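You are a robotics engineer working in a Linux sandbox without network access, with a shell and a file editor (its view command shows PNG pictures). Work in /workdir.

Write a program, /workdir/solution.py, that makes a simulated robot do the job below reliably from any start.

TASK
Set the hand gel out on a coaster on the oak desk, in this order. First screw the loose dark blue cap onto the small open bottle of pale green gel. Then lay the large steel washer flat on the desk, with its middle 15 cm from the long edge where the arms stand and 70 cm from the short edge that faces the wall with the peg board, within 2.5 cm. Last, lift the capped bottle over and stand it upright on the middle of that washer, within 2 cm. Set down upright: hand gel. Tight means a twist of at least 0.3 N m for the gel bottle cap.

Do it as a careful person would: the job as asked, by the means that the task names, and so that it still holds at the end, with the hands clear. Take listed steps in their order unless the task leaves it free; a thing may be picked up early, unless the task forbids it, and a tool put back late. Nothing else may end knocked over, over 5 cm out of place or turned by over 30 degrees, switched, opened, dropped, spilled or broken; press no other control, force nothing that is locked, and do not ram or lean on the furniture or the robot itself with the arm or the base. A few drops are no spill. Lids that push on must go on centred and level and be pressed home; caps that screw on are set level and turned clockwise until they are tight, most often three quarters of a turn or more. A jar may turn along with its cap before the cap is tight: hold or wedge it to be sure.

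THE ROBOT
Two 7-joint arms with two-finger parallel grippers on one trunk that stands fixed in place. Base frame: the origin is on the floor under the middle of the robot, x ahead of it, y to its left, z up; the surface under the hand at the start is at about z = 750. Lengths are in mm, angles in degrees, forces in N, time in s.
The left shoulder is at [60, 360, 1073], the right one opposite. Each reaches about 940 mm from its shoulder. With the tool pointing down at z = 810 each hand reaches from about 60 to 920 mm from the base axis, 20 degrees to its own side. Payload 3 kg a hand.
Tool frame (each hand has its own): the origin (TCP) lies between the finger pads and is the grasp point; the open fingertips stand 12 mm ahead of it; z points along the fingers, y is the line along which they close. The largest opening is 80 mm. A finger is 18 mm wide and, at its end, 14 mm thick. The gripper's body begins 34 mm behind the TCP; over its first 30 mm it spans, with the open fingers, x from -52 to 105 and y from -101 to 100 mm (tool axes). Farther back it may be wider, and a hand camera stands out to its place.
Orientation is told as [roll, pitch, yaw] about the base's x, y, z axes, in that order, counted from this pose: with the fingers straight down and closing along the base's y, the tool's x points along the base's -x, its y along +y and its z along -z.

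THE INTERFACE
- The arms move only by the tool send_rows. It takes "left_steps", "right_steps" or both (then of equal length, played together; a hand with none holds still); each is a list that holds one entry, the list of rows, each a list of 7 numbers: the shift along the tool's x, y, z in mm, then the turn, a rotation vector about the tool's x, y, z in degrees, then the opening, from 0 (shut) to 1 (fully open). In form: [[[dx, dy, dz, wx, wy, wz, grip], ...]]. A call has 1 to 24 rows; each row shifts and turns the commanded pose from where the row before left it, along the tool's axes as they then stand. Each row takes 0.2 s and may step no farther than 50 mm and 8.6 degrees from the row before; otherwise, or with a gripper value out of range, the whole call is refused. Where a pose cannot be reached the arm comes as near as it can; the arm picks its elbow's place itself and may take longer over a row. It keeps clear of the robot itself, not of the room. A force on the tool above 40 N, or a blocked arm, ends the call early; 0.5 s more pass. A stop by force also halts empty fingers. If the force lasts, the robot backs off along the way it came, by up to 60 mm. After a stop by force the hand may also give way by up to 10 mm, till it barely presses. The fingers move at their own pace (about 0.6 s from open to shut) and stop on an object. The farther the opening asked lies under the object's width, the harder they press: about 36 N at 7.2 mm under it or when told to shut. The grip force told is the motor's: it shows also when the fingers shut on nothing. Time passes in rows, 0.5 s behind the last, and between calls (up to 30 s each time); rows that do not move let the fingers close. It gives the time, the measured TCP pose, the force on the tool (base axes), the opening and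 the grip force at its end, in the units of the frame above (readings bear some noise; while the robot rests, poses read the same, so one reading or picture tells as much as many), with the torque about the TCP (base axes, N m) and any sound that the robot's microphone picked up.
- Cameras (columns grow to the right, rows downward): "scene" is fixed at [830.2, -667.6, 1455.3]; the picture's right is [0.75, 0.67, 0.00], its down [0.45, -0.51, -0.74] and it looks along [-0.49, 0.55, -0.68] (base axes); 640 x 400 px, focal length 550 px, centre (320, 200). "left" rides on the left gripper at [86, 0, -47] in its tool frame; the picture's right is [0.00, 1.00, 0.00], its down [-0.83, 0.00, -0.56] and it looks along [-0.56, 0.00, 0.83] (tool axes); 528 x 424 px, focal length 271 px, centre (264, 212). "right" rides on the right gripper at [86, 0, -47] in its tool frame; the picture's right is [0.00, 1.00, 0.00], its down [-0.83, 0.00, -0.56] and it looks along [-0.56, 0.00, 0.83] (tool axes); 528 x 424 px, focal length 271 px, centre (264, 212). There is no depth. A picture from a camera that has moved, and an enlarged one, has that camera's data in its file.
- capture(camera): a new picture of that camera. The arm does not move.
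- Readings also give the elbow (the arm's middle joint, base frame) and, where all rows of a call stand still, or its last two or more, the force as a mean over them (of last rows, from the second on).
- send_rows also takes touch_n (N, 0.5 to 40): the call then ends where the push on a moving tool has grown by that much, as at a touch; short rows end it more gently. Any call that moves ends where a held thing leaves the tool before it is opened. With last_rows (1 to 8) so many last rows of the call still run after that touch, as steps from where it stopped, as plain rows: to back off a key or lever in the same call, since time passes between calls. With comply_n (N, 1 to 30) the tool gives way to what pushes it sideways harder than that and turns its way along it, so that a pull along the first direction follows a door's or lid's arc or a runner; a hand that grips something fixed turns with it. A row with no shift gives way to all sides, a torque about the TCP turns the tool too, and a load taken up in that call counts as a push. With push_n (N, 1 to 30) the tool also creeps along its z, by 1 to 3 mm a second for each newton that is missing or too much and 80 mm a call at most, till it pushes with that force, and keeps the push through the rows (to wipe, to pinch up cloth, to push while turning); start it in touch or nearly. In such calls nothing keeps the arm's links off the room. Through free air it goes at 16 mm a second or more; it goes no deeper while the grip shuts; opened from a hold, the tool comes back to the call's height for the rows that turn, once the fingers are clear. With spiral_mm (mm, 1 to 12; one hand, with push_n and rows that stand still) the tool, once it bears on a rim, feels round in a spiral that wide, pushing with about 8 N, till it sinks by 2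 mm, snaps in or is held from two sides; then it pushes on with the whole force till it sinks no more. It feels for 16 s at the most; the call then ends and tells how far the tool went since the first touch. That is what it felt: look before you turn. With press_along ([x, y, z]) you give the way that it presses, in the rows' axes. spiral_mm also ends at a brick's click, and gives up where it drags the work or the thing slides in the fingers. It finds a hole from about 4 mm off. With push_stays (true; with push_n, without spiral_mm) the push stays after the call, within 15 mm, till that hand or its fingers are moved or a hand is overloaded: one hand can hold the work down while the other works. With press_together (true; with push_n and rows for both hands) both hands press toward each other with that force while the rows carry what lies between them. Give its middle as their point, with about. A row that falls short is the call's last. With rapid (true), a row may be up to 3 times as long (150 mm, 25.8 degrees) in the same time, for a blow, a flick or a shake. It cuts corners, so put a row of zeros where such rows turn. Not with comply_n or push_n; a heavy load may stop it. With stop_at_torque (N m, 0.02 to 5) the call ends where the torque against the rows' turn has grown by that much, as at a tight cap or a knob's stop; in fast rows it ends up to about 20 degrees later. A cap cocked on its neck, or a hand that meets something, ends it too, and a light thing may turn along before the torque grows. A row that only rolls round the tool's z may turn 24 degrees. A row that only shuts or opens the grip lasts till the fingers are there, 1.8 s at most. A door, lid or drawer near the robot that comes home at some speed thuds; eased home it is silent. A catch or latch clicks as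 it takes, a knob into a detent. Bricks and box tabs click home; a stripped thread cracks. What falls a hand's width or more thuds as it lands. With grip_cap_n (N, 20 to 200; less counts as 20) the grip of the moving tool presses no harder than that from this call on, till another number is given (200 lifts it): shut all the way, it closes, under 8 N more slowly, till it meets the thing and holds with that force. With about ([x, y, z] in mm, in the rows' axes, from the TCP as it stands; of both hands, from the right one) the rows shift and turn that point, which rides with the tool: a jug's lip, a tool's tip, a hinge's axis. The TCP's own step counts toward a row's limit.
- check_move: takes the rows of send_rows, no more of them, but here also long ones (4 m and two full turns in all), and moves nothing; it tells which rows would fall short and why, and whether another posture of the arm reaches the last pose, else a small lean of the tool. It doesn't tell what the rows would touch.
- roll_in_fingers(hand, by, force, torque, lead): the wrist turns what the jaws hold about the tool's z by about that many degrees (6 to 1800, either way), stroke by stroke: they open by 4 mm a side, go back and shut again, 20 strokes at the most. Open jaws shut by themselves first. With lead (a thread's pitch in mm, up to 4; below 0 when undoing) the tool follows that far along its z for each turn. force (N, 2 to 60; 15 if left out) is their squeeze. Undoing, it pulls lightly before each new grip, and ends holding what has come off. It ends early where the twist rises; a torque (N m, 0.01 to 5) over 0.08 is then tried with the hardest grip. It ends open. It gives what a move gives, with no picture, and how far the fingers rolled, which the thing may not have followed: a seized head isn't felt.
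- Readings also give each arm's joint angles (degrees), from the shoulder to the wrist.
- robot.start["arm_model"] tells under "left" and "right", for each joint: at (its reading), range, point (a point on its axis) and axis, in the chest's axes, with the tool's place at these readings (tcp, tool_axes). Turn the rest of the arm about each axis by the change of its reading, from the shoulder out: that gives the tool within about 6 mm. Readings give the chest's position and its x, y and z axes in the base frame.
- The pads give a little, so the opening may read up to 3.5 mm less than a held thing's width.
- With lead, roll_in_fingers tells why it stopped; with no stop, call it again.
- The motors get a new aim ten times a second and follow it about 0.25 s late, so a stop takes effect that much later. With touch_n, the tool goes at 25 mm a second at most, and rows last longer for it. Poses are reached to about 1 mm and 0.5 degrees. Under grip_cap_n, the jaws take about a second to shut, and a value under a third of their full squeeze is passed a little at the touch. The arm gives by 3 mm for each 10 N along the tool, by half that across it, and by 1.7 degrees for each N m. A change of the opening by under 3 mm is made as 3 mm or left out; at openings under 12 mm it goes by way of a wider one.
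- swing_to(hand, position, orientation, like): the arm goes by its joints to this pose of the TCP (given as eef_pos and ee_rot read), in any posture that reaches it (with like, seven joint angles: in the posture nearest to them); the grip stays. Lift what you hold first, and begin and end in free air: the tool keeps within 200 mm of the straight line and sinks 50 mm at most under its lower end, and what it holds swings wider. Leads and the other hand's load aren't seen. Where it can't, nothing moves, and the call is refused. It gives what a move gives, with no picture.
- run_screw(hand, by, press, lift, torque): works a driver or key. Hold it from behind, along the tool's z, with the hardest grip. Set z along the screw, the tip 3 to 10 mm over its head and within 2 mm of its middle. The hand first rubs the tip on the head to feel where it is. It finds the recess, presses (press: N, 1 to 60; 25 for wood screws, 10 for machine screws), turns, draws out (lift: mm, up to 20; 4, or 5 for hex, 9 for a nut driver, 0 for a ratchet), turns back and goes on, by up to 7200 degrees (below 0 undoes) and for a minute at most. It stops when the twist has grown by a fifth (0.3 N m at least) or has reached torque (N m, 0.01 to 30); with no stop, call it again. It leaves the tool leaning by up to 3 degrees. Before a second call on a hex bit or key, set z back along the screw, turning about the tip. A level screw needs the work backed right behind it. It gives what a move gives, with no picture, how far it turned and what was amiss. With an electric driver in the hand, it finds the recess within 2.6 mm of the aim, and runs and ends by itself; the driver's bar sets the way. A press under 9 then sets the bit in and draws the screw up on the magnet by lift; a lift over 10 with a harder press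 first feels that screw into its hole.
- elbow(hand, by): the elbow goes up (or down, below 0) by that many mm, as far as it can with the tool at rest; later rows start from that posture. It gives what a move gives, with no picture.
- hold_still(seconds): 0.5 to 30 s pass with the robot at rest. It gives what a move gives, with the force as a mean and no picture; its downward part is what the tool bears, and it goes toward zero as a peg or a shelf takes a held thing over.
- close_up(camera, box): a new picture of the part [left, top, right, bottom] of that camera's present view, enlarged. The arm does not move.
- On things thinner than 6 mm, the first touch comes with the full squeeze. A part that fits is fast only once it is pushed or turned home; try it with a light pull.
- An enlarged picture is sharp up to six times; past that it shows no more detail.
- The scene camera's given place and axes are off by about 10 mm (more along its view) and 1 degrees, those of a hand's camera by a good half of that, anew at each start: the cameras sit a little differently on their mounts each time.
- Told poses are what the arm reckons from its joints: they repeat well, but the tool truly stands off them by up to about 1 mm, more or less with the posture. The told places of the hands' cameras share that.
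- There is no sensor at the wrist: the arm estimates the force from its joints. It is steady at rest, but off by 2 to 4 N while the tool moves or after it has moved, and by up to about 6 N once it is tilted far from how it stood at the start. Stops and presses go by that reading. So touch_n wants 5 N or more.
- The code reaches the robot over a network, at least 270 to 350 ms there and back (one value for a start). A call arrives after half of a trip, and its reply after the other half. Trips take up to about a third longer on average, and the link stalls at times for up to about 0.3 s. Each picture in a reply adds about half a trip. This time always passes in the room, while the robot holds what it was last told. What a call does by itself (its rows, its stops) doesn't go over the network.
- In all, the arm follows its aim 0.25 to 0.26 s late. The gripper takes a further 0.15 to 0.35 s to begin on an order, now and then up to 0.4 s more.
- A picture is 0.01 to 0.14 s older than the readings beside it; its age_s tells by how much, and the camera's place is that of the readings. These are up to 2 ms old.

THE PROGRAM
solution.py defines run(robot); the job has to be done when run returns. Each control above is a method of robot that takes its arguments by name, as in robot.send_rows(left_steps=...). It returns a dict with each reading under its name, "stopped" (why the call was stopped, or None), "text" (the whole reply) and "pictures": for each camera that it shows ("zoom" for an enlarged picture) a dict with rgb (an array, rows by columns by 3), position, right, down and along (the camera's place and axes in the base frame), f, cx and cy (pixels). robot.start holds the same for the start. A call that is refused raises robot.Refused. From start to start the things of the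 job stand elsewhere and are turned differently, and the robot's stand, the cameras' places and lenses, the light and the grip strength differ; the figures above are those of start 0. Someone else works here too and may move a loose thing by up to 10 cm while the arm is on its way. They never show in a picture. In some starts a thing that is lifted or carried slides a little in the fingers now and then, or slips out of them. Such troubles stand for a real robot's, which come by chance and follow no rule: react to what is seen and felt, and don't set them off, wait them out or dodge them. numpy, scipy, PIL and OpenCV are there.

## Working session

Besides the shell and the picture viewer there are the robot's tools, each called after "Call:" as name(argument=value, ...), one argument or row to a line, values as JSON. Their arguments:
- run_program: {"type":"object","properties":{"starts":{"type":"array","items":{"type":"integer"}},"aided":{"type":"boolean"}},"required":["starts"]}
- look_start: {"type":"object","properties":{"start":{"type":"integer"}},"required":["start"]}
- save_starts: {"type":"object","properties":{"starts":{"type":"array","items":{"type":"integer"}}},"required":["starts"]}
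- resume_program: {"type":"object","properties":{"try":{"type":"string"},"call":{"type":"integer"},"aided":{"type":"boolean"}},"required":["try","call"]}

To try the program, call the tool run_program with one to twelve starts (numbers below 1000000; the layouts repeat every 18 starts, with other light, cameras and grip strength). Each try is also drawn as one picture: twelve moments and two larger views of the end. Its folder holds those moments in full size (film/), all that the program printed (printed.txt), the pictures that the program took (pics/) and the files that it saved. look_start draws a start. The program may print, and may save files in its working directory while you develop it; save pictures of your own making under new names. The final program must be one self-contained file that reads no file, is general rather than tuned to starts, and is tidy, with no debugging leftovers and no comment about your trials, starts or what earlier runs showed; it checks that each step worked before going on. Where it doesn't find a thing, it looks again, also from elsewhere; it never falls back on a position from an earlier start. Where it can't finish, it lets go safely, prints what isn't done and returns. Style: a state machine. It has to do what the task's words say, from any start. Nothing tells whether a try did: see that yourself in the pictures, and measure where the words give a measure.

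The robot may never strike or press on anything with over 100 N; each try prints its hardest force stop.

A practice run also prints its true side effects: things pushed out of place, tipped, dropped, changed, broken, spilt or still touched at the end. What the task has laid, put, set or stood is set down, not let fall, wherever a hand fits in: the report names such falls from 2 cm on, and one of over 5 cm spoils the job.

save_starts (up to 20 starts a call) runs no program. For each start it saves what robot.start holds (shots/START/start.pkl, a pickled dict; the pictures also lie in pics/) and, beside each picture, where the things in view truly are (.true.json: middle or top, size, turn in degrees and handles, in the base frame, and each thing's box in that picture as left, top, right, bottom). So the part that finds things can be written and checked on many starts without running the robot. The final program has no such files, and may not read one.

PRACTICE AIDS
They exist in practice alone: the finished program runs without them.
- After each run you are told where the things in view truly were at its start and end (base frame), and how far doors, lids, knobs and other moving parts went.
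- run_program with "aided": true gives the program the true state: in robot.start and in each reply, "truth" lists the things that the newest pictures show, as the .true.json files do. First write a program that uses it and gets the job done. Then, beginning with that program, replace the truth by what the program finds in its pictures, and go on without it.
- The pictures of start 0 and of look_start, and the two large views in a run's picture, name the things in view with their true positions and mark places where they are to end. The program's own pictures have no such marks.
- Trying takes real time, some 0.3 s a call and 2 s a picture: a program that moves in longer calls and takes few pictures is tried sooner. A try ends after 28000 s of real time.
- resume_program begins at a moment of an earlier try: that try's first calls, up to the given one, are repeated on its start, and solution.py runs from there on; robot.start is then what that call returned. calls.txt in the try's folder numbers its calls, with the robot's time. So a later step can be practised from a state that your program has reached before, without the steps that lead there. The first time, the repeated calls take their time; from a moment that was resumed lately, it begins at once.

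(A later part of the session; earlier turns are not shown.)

Call:
run_program(
  starts=[36,37,38,39,40,41],
  aided=false,
)

```text
start 36: the program ran to its end; ended at 569 s after 368 calls; force stops 0; side effects: none; picture: runs/029_start36/film.png
truly, at the start (base frame, mm): hand gel bottle middle [408.0, -473.0, 794.0], turned 112.0 degrees; large steel washer middle [673.0, -66.0, 752.0], turned -126.0 degrees; oak desk top top [475.0, 150.0, 750.0], turned -90.0 degrees; blue press top middle [500.0, -150.0, 774.0], turned to 0.0 degrees (shut 0.0, open 20.0); gel bottle cap middle [500.0, -150.0, 760.0], turned -90.0 degrees; parts scale middle [530.0, -655.0, 759.0], turned -90.0 degrees; video adapter middle [752.0, -485.0, 759.0], turned 0.0 degrees; parts scale tare button middle [444.0, -710.0, 769.0], slid to -0.0 (shut 0.0, open 2.0); front thumb screw middle [739.0, -560.0, 758.0], turned to 0.0 degrees (shut 0.0, open 720.0); monitor lead plug middle [752.0, -540.0, 758.0], turned 0.0 degrees; back thumb screw middle [764.0, -560.0, 758.0], turned to 0.0 degrees (shut 0.0, open 720.0); power lead middle [832.0, -456.0, 754.0]
truly, at the end (base frame, mm): hand gel bottle middle [495.0, 191.0, 799.0], turned 17.0 degrees; large steel washer middle [491.0, 199.0, 752.0], turned -122.0 degrees; oak desk top top [475.0, 150.0, 750.0], turned -90.0 degrees; parts scale middle [530.0, -655.0, 759.0], turned -90.0 degrees; parts scale tare button middle [444.0, -710.0, 769.0], slid to -0.0 (shut 0.0, open 2.0); rechargeable battery middle [637.0, 451.0, 778.0], turned 21.0 degrees; circuit board middle [655.0, 595.0, 757.0], turned -90.0 degrees; rechargeable battery middle [637.0, 415.0, 778.0], turned 58.0 degrees; rechargeable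 battery middle [673.0, 451.0, 778.0], turned -90.0 degrees; rechargeable battery middle [637.0, 379.0, 778.0], turned 95.0 degrees; rechargeable battery middle [673.0, 415.0, 778.0], turned -53.0 degrees; battery rack middle [655.0, 415.0, 761.0], turned -90.0 degrees
truly, parts that move: blue press top turns from 0 (shut) to 20 (open) degrees: 0 at the start, 0 to 0 on the way, 0 at the end; parts scale tare button slides from 0 (shut) to 2 (open) mm: -0 at the start, -0 to -0 on the way, -0 at the end; front thumb screw turns from 0 (shut) to 720 (open) degrees: 0 at the start, 0 to 0 on the way, 0 at the end; back thumb screw turns from 0 (shut) to 720 (open) degrees: 0 at the start, 0 to 0 on the way, 0 at the end; test button slides from 0 (shut) to 2 (open) mm: -0 at the start, -0 to -0 on the way, -0 at the end; battery tester lid turns from 0 (shut) to 125 (open) degrees: -0 at the start, -0 to -0 on the way, -0 at the end; battery charger lid turns from 0 (shut) to 125 (open) degrees: -0 at the start, -0 to -0 on the way, -0 at the end; heat dial turns from -135 (shut) to 135 (open) degrees: -135 at the start, -135 to -135 on the way, -135 at the end
The cap is tight: it took a twist of 0.55 N m.
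Setback in LAY_WASHER: what the left hand held has slipped.
Setback in LAY_WASHER: what the left hand held has slipped.
The washer lies 1 mm from its place; the bottle stands on it, 9 mm from its middle.
The job is done.

start 37: the program ran to its end; ended at 524 s after 353 calls; force stops 0; side effects: none; picture: runs/029_start37/film.png
truly, at the start (base frame, mm): hand gel bottle middle [599.0, -82.0, 794.0], turned 74.0 degrees; large steel washer middle [768.0, 98.0, 752.0], turned -92.0 degrees; oak desk top top [475.0, 200.0, 750.0], turned -90.0 degrees; rechargeable battery middle [637.0, 429.0, 778.0], turned 95.0 degrees; blue press top middle [500.0, -100.0, 774.0], turned to 0.0 degrees (shut 0.0, open 20.0); rechargeable battery middle [637.0, 465.0, 778.0], turned 58.0 degrees; rechargeable battery middle [673.0, 429.0, 778.0], turned -16.0 degrees; gel bottle cap middle [500.0, -100.0, 760.0], turned -90.0 degrees; rechargeable battery middle [673.0, 465.0, 778.0], turned -53.0 degrees; rechargeable battery middle [637.0, 501.0, 778.0], turned 21.0 degrees; battery rack middle [655.0, 465.0, 761.0], turned -90.0 degrees; rechargeable battery middle [673.0, 501.0, 778.0], turned -90.0 degrees; test button middle [760.0, 435.0, 786.0], slid to -0.0 (shut 0.0, open 2.0); battery tester lid middle [811.0, 435.0, 806.0], turned to -0.0 degrees (shut 0.0, open 125.0); battery tester middle [792.0, 435.0, 779.0], turned -90.0 degrees
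truly, at the end (base frame, mm): hand gel bottle middle [494.0, 238.0, 799.0], turned -167.0 degrees; large steel washer middle [490.0, 249.0, 752.0], turned -92.0 degrees; oak desk top top [475.0, 200.0, 750.0], turned -90.0 degrees; parts scale tare button middle [444.0, -660.0, 769.0], slid to -0.0 (shut 0.0, open 2.0); parts scale middle [530.0, -605.0, 759.0], turned -90.0 degrees; rechargeable battery middle [637.0, 501.0, 778.0], turned 21.0 degrees; rechargeable battery middle [637.0, 465.0, 778.0], turned 58.0 degrees; blue press top middle [494.0, 238.0, 854.0], turned to 0.0 degrees (shut 0.0, open 20.0); rechargeable battery middle [637.0, 429.0, 778.0], turned 95.0 degrees; gel bottle cap middle [494.0, 238.0, 840.0], turned -166.0 degrees; rechargeable battery middle [673.0, 501.0, 778.0], turned -90.0 degrees; circuit board middle [655.0, 645.0, 757.0], turned -90.0 degrees; rechargeable battery middle [673.0, 465.0, 778.0], turned -53.0 degrees; battery rack middle [655.0, 465.0, 761.0], turned -90.0 degrees; rechargeable battery middle [673.0, 429.0, 778.0], turned -16.0 degrees; motor switch middle [582.0, -794.0, 791.0], slid to 0.0 (shut 0.0, open 12.0)
truly, parts that move: blue press top turns from 0 (shut) to 20 (open) degrees: 0 at the start, 0 to 0 on the way, 0 at the end; test button slides from 0 (shut) to 2 (open) mm: -0 at the start, -0 to -0 on the way, -0 at the end; battery tester lid turns from 0 (shut) to 125 (open) degrees: -0 at the start, -0 to -0 on the way, -0 at the end; motor test rig lid turns from 0 (shut) to 125 (open) degrees: -0 at the start, -0 to -0 on the way, -0 at the end; heat dial turns from -135 (shut) to 135 (open) degrees: -135 at the start, -135 to -135 on the way, -135 at the end; parts scale tare button slides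 from 0 (shut) to 2 (open) mm: -0 at the start, -0 to -0 on the way, -0 at the end; motor switch slides from 0 (shut) to 12 (open) mm: 0 at the start, 0 to 0 on the way, 0 at the end
Setback in START_CAP: what the right hand held has slipped.
The cap is tight: it took a twist of 0.50 N m.
The washer lies 1 mm from its place; the bottle stands on it, 12 mm from its middle.
The job is done.

start 38: the program ran to its end; ended at 512 s after 338 calls; force stops 0; side effects: none; picture: runs/029_start38/film.png
truly, at the start (base frame, mm): hand gel bottle middle [482.0, -195.0, 794.0], turned -33.0 degrees; large steel washer middle [848.0, 260.0, 752.0], turned -133.0 degrees; oak desk top top [525.0, 200.0, 750.0], turned -90.0 degrees; blue press top middle [550.0, -100.0, 774.0], turned to 0.0 degrees (shut 0.0, open 20.0); rechargeable battery middle [687.0, 429.0, 778.0], turned 95.0 degrees; gel bottle cap middle [550.0, -100.0, 760.0], turned -90.0 degrees; rechargeable battery middle [687.0, 465.0, 778.0], turned 58.0 degrees; rechargeable battery middle [723.0, 429.0, 778.0], turned -16.0 degrees; rechargeable battery middle [687.0, 501.0, 778.0], turned 21.0 degrees; rechargeable battery middle [723.0, 465.0, 778.0], turned -53.0 degrees; battery rack middle [705.0, 465.0, 761.0], turned -90.0 degrees; rechargeable battery middle [723.0, 501.0, 778.0], turned -90.0 degrees; small usb plug middle [878.0, -183.0, 753.0], turned -58.0 degrees; test button middle [810.0, 435.0, 786.0], slid to -0.0 (shut 0.0, open 2.0); video adapter middle [802.0, -436.0, 759.0], turned 0.0 degrees; audio lead middle [896.0, -303.0, 759.0]
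truly, at the end (base frame, mm): hand gel bottle middle [545.0, 239.0, 799.0], turned 7.0 degrees; large steel washer middle [541.0, 250.0, 752.0], turned -115.0 degrees; oak desk top top [525.0, 200.0, 750.0], turned -90.0 degrees; parts scale tare button middle [494.0, -660.0, 769.0], slid to -0.0 (shut 0.0, open 2.0); parts scale middle [580.0, -605.0, 759.0], turned -90.0 degrees; blue press top middle [545.0, 239.0, 854.0], turned to 0.0 degrees (shut 0.0, open 20.0); gel bottle cap middle [545.0, 239.0, 840.0], turned 173.0 degrees; rechargeable battery middle [687.0, 465.0, 778.0], turned 58.0 degrees
truly, parts that move: blue press top turns from 0 (shut) to 20 (open) degrees: 0 at the start, 0 to 0 on the way, 0 at the end; test button slides from 0 (shut) to 2 (open) mm: -0 at the start, -0 to -0 on the way, -0 at the end; heat dial turns from -135 (shut) to 135 (open) degrees: -135 at the start, -135 to -135 on the way, -135 at the end; battery tester lid turns from 0 (shut) to 125 (open) degrees: -0 at the start, -0 to -0 on the way, -0 at the end; battery charger lid turns from 0 (shut) to 125 (open) degrees: -0 at the start, -0 to -0 on the way, -0 at the end; parts scale tare button slides from 0 (shut) to 2 (open) mm: -0 at the start, -0 to -0 on the way, -0 at the end
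The cap is tight: it took a twist of 0.56 N m.
Setback in LAY_WASHER: what the left hand held has slipped.
The washer lies 1 mm from its place; the bottle stands on it, 12 mm from its middle.
The job is done.

start 39: the program ran to its end; ended at 476 s after 309 calls; force stops 0; side effects: none; picture: runs/029_start39/film.png
truly, at the start (base frame, mm): hand gel bottle middle [477.0, -391.0, 794.0], turned 138.0 degrees; large steel washer middle [772.0, 248.0, 752.0], turned -106.0 degrees; oak desk top top [575.0, 100.0, 750.0], turned -90.0 degrees; blue press top middle [600.0, -200.0, 774.0], turned to 0.0 degrees (shut 0.0, open 20.0); gel bottle cap middle [600.0, -200.0, 760.0], turned -90.0 degrees; rechargeable battery middle [737.0, 329.0, 778.0], turned 95.0 degrees; rechargeable battery middle [773.0, 329.0, 778.0], turned -16.0 degrees; rechargeable battery middle [737.0, 365.0, 778.0], turned 58.0 degrees; rechargeable battery middle [773.0, 365.0, 778.0], turned -53.0 degrees; rechargeable battery middle [737.0, 401.0, 778.0], turned 21.0 degrees; battery rack middle [755.0, 365.0, 761.0], turned -90.0 degrees; test button middle [860.0, 335.0, 786.0], slid to -0.0 (shut 0.0, open 2.0); rechargeable battery middle [773.0, 401.0, 778.0], turned -90.0 degrees; battery tester lid middle [911.0, 335.0, 806.0], turned to -0.0 degrees (shut 0.0, open 125.0); battery tester middle [892.0, 335.0, 779.0], turned -90.0 degrees
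truly, at the end (base frame, mm): hand gel bottle middle [590.0, 140.0, 799.0], turned 2.0 degrees; large steel washer middle [590.0, 151.0, 752.0], turned -106.0 degrees; oak desk top top [575.0, 100.0, 750.0], turned -90.0 degrees; parts scale tare button middle [544.0, -760.0, 769.0], slid to -0.0 (shut 0.0, open 2.0); parts scale middle [630.0, -705.0, 759.0], turned -90.0 degrees
truly, parts that move: blue press top turns from 0 (shut) to 20 (open) degrees: 0 at the start, 0 to 0 on the way, 0 at the end; test button slides from 0 (shut) to 2 (open) mm: -0 at the start, -0 to -0 on the way, -0 at the end; battery tester lid turns from 0 (shut) to 125 (open) degrees: -0 at the start, -0 to -0 on the way, -0 at the end; heat dial turns from -135 (shut) to 135 (open) degrees: -135 at the start, -135 to -135 on the way, -135 at the end; soldering station button slides from 0 (shut) to 2 (open) mm: -0 at the start, -0 to -0 on the way, -0 at the end; battery charger lid turns from 0 (shut) to 125 (open) degrees: -0 at the start, -0 to -0 on the way, -0 at the end; parts scale tare button slides from 0 (shut) to 2 (open) mm: -0 at the start, -0 to -0 on the way, -0 at the end
The cap is tight: it took a twist of 0.67 N m.
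The washer lies 2 mm from its place; the bottle stands on it, 11 mm from its middle.
The job is done.

start 40: the program ran to its end; ended at 472 s after 320 calls; force stops 0; side effects: none; picture: runs/029_start40/film.png
truly, at the start (base frame, mm): hand gel bottle middle [428.0, -106.0, 794.0], turned 40.0 degrees; large steel washer middle [574.0, 83.0, 752.0], turned 166.0 degrees; oak desk top top [475.0, 200.0, 750.0], turned -90.0 degrees; blue press top middle [500.0, -100.0, 774.0], turned to 0.0 degrees (shut 0.0, open 20.0); gel bottle cap middle [500.0, -100.0, 760.0], turned -90.0 degrees; rechargeable battery middle [637.0, 429.0, 778.0], turned 95.0 degrees; rechargeable battery middle [673.0, 429.0, 778.0], turned -16.0 degrees; rechargeable battery middle [637.0, 465.0, 778.0], turned 58.0 degrees; rechargeable battery middle [673.0, 465.0, 778.0], turned -53.0 degrees; battery rack middle [655.0, 465.0, 761.0], turned -90.0 degrees; rechargeable battery middle [637.0, 501.0, 778.0], turned 21.0 degrees; rechargeable battery middle [673.0, 501.0, 778.0], turned -90.0 degrees; test button middle [760.0, 435.0, 786.0], slid to -0.0 (shut 0.0, open 2.0); small usb plug middle [828.0, -183.0, 753.0], turned -58.0 degrees
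truly, at the end (base frame, mm): hand gel bottle middle [496.0, 238.0, 799.0], turned 13.0 degrees; large steel washer middle [491.0, 250.0, 752.0], turned 166.0 degrees; oak desk top top [475.0, 200.0, 750.0], turned -90.0 degrees; parts scale tare button middle [444.0, -660.0, 769.0], slid to -0.0 (shut 0.0, open 2.0); parts scale middle [530.0, -605.0, 759.0], turned -90.0 degrees; blue press top middle [496.0, 238.0, 854.0], turned to 0.0 degrees (shut 0.0, open 20.0); gel bottle cap middle [496.0, 238.0, 840.0], turned -64.0 degrees; motor switch middle [582.0, -794.0, 791.0], slid to 0.0 (shut 0.0, open 12.0); motor test rig lid middle [611.0, -800.0, 807.0], turned to -0.0 degrees (shut 0.0, open 125.0)
truly, parts that move: blue press top turns from 0 (shut) to 20 (open) degrees: 0 at the start, 0 to 0 on the way, 0 at the end; test button slides from 0 (shut) to 2 (open) mm: -0 at the start, -0 to -0 on the way, -0 at the end; motor test rig lid turns from 0 (shut) to 125 (open) degrees: -0 at the start, -0 to -0 on the way, -0 at the end; battery tester lid turns from 0 (shut) to 125 (open) degrees: -0 at the start, -0 to -0 on the way, -0 at the end; heat dial turns from -135 (shut) to 135 (open) degrees: -135 at the start, -135 to -135 on the way, -135 at the end; soldering station button slides from 0 (shut) to 2 (open) mm: -0 at the start, -0 to -0 on the way, -0 at the end; battery charger lid turns from 0 (shut) to 125 (open) degrees: -0 at the start, -0 to -0 on the way, -0 at the end; microphone clip turns from 0 (shut) to 18 (open) degrees: -0 at the start, -0 to -0 on the way, -0 at the end
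The cap is tight: it took a twist of 0.55 N m.
The washer lies 1 mm from its place; the bottle stands on it, 12 mm from its middle.
The job is done.

start 41: the program ran to its end; ended at 460 s after 313 calls; force stops 0; side effects: none; picture: runs/029_start41/film.png
truly, at the start (base frame, mm): hand gel bottle middle [415.0, -399.0, 794.0], turned -35.0 degrees; large steel washer middle [656.0, 194.0, 752.0], turned 105.0 degrees; oak desk top top [525.0, 200.0, 750.0], turned -90.0 degrees; blue press top middle [550.0, -100.0, 774.0], turned to 0.0 degrees (shut 0.0, open 20.0); gel bottle cap middle [550.0, -100.0, 760.0], turned -90.0 degrees; rechargeable battery middle [687.0, 429.0, 778.0], turned 95.0 degrees; rechargeable battery middle [723.0, 429.0, 778.0], turned -16.0 degrees; rechargeable battery middle [687.0, 465.0, 778.0], turned 58.0 degrees; rechargeable battery middle [723.0, 465.0, 778.0], turned -53.0 degrees; battery rack middle [705.0, 465.0, 761.0], turned -90.0 degrees; rechargeable battery middle [687.0, 501.0, 778.0], turned 21.0 degrees; test button middle [810.0, 435.0, 786.0], slid to -0.0 (shut 0.0, open 2.0); rechargeable battery middle [723.0, 501.0, 778.0], turned -90.0 degrees; battery tester lid middle [861.0, 435.0, 806.0], turned to -0.0 degrees (shut 0.0, open 125.0); battery tester middle [842.0, 435.0, 779.0], turned -90.0 degrees; video adapter middle [802.0, -436.0, 759.0], turned 0.0 degrees
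truly, at the end (base frame, mm): hand gel bottle middle [544.0, 237.0, 799.0], turned 7.0 degrees; large steel washer middle [540.0, 248.0, 752.0], turned 105.0 degrees; oak desk top top [525.0, 200.0, 750.0], turned -90.0 degrees; parts scale tare button middle [494.0, -660.0, 769.0], slid to -0.0 (shut 0.0, open 2.0); parts scale middle [580.0, -605.0, 759.0], turned -90.0 degrees; blue press top middle [544.0, 237.0, 854.0], turned to 0.0 degrees (shut 0.0, open 20.0); rechargeable battery middle [687.0, 501.0, 778.0], turned 21.0 degrees; gel bottle cap middle [544.0, 237.0, 840.0], turned 98.0 degrees; rechargeable battery middle [687.0, 465.0, 778.0], turned 58.0 degrees
truly, parts that move: blue press top turns from 0 (shut) to 20 (open) degrees: 0 at the start, 0 to 0 on the way, 0 at the end; test button slides from 0 (shut) to 2 (open) mm: -0 at the start, -0 to -0 on the way, -0 at the end; battery tester lid turns from 0 (shut) to 125 (open) degrees: -0 at the start, -0 to -0 on the way, -0 at the end; front thumb screw turns from 0 (shut) to 720 (open) degrees: 0 at the start, 0 to 0 on the way, 0 at the end; parts scale tare button slides from 0 (shut) to 2 (open) mm: -0 at the start, -0 to -0 on the way, -0 at the end; battery charger lid turns from 0 (shut) to 125 (open) degrees: -0 at the start, -0 to -0 on the way, -0 at the end; heat dial turns from -135 (shut) to 135 (open) degrees: -135 at the start, -135 to -135 on the way, -135 at the end
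The cap is tight: it took a twist of 0.54 N m.
The washer lies 2 mm from its place; the bottle stands on it, 11 mm from its middle.
The job is done.
```

View /workdir/runs/029_start37/film.png

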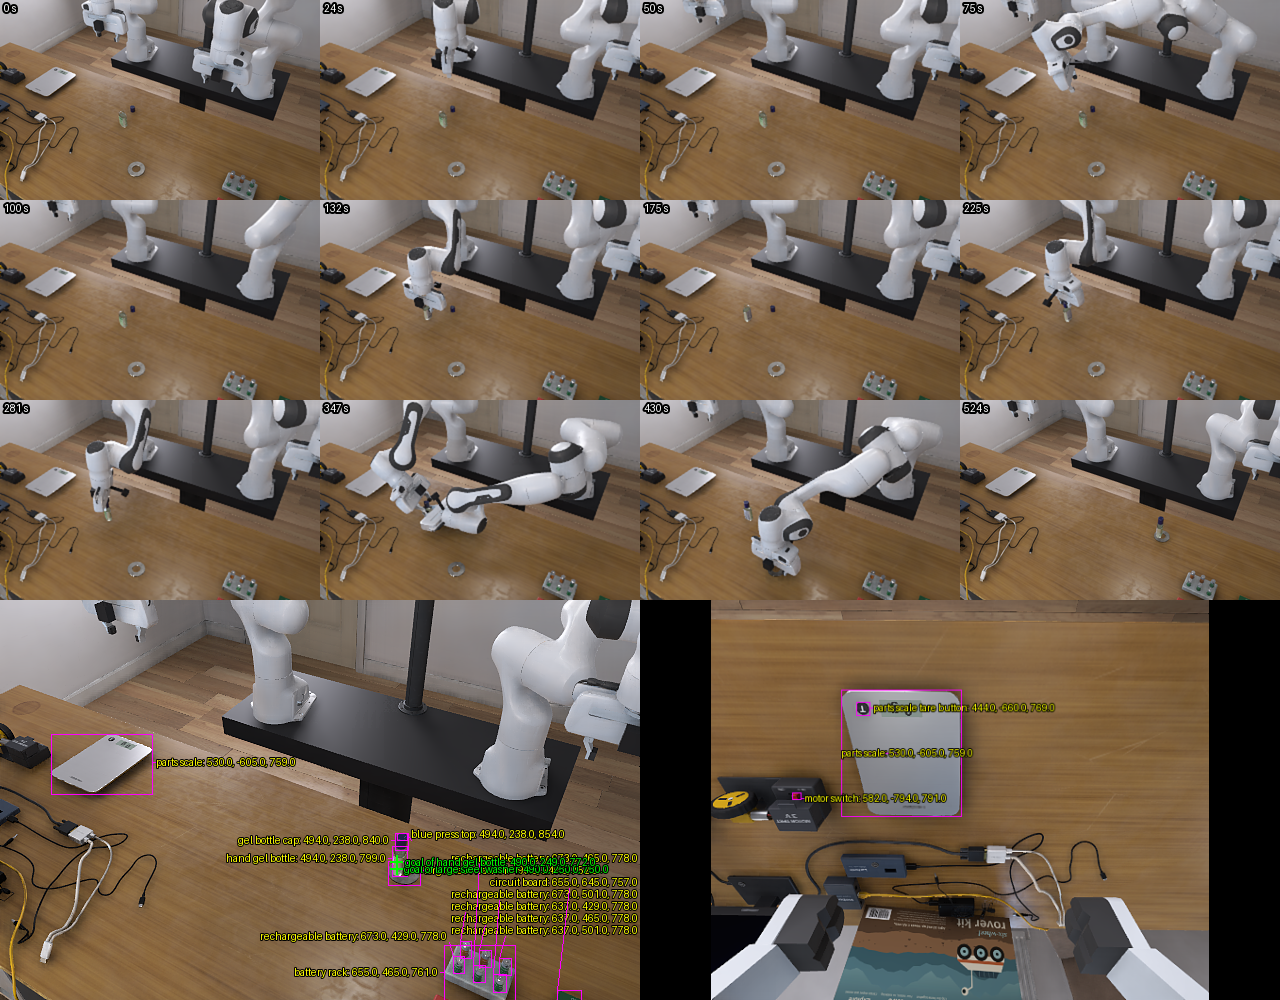

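```bash
cd /workdir; ls runs/029_start37 runs/029_start37/pics | head -30 | tr '\n' ' '; echo; sed -n 112,150p runs/029_start37/calls.txt | cut -c1-170
```

```text
runs/029_start37: calls.txt film film.png pics printed.txt solution.py  runs/029_start37/pics: 000_left.json 000_left.png 000_right.json 000_right.png 000_scene.json 000_scene.png 004_right.json 004_right.png 008_right.json 008_right.png 012_right.json 012_right.png 015_right.json 015_right.png 019_zoom.json 019_zoom.png 023_zoom.json 023_zoom.png 026_zoom.json 026_zoom.png 030_zoom.json 
112 149.5 s check_move
113 150.9 s send_rows
114 151.3 s close_up
115 152.2 s check_move
116 153.6 s send_rows
117 153.9 s close_up
118 157.2 s send_rows
119 158.2 s send_rows
120 159.2 s send_rows
121 160.5 s send_rows
122 162.4 s send_rows
123 162.8 s check_move
124 164.3 s send_rows
125 166.0 s send_rows
126 167.6 s send_rows
127 169.0 s send_rows
128 170.9 s send_rows
129 171.9 s send_rows
130 174.9 s send_rows
131 175.3 s check_move
132 178.5 s send_rows
133 179.5 s send_rows
134 179.8 s capture
135 180.5 s close_up
136 181.0 s check_move
137 182.6 s send_rows
138 182.9 s close_up
139 183.9 s check_move
140 186.5 s send_rows
141 186.8 s capture
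142 187.5 s close_up
143 188.3 s check_move
144 190.5 s send_rows
145 190.8 s capture
146 191.6 s close_up
147 192.1 s check_move
148 193.7 s send_rows
149 194.0 s close_up
150 194.9 s check_move
```

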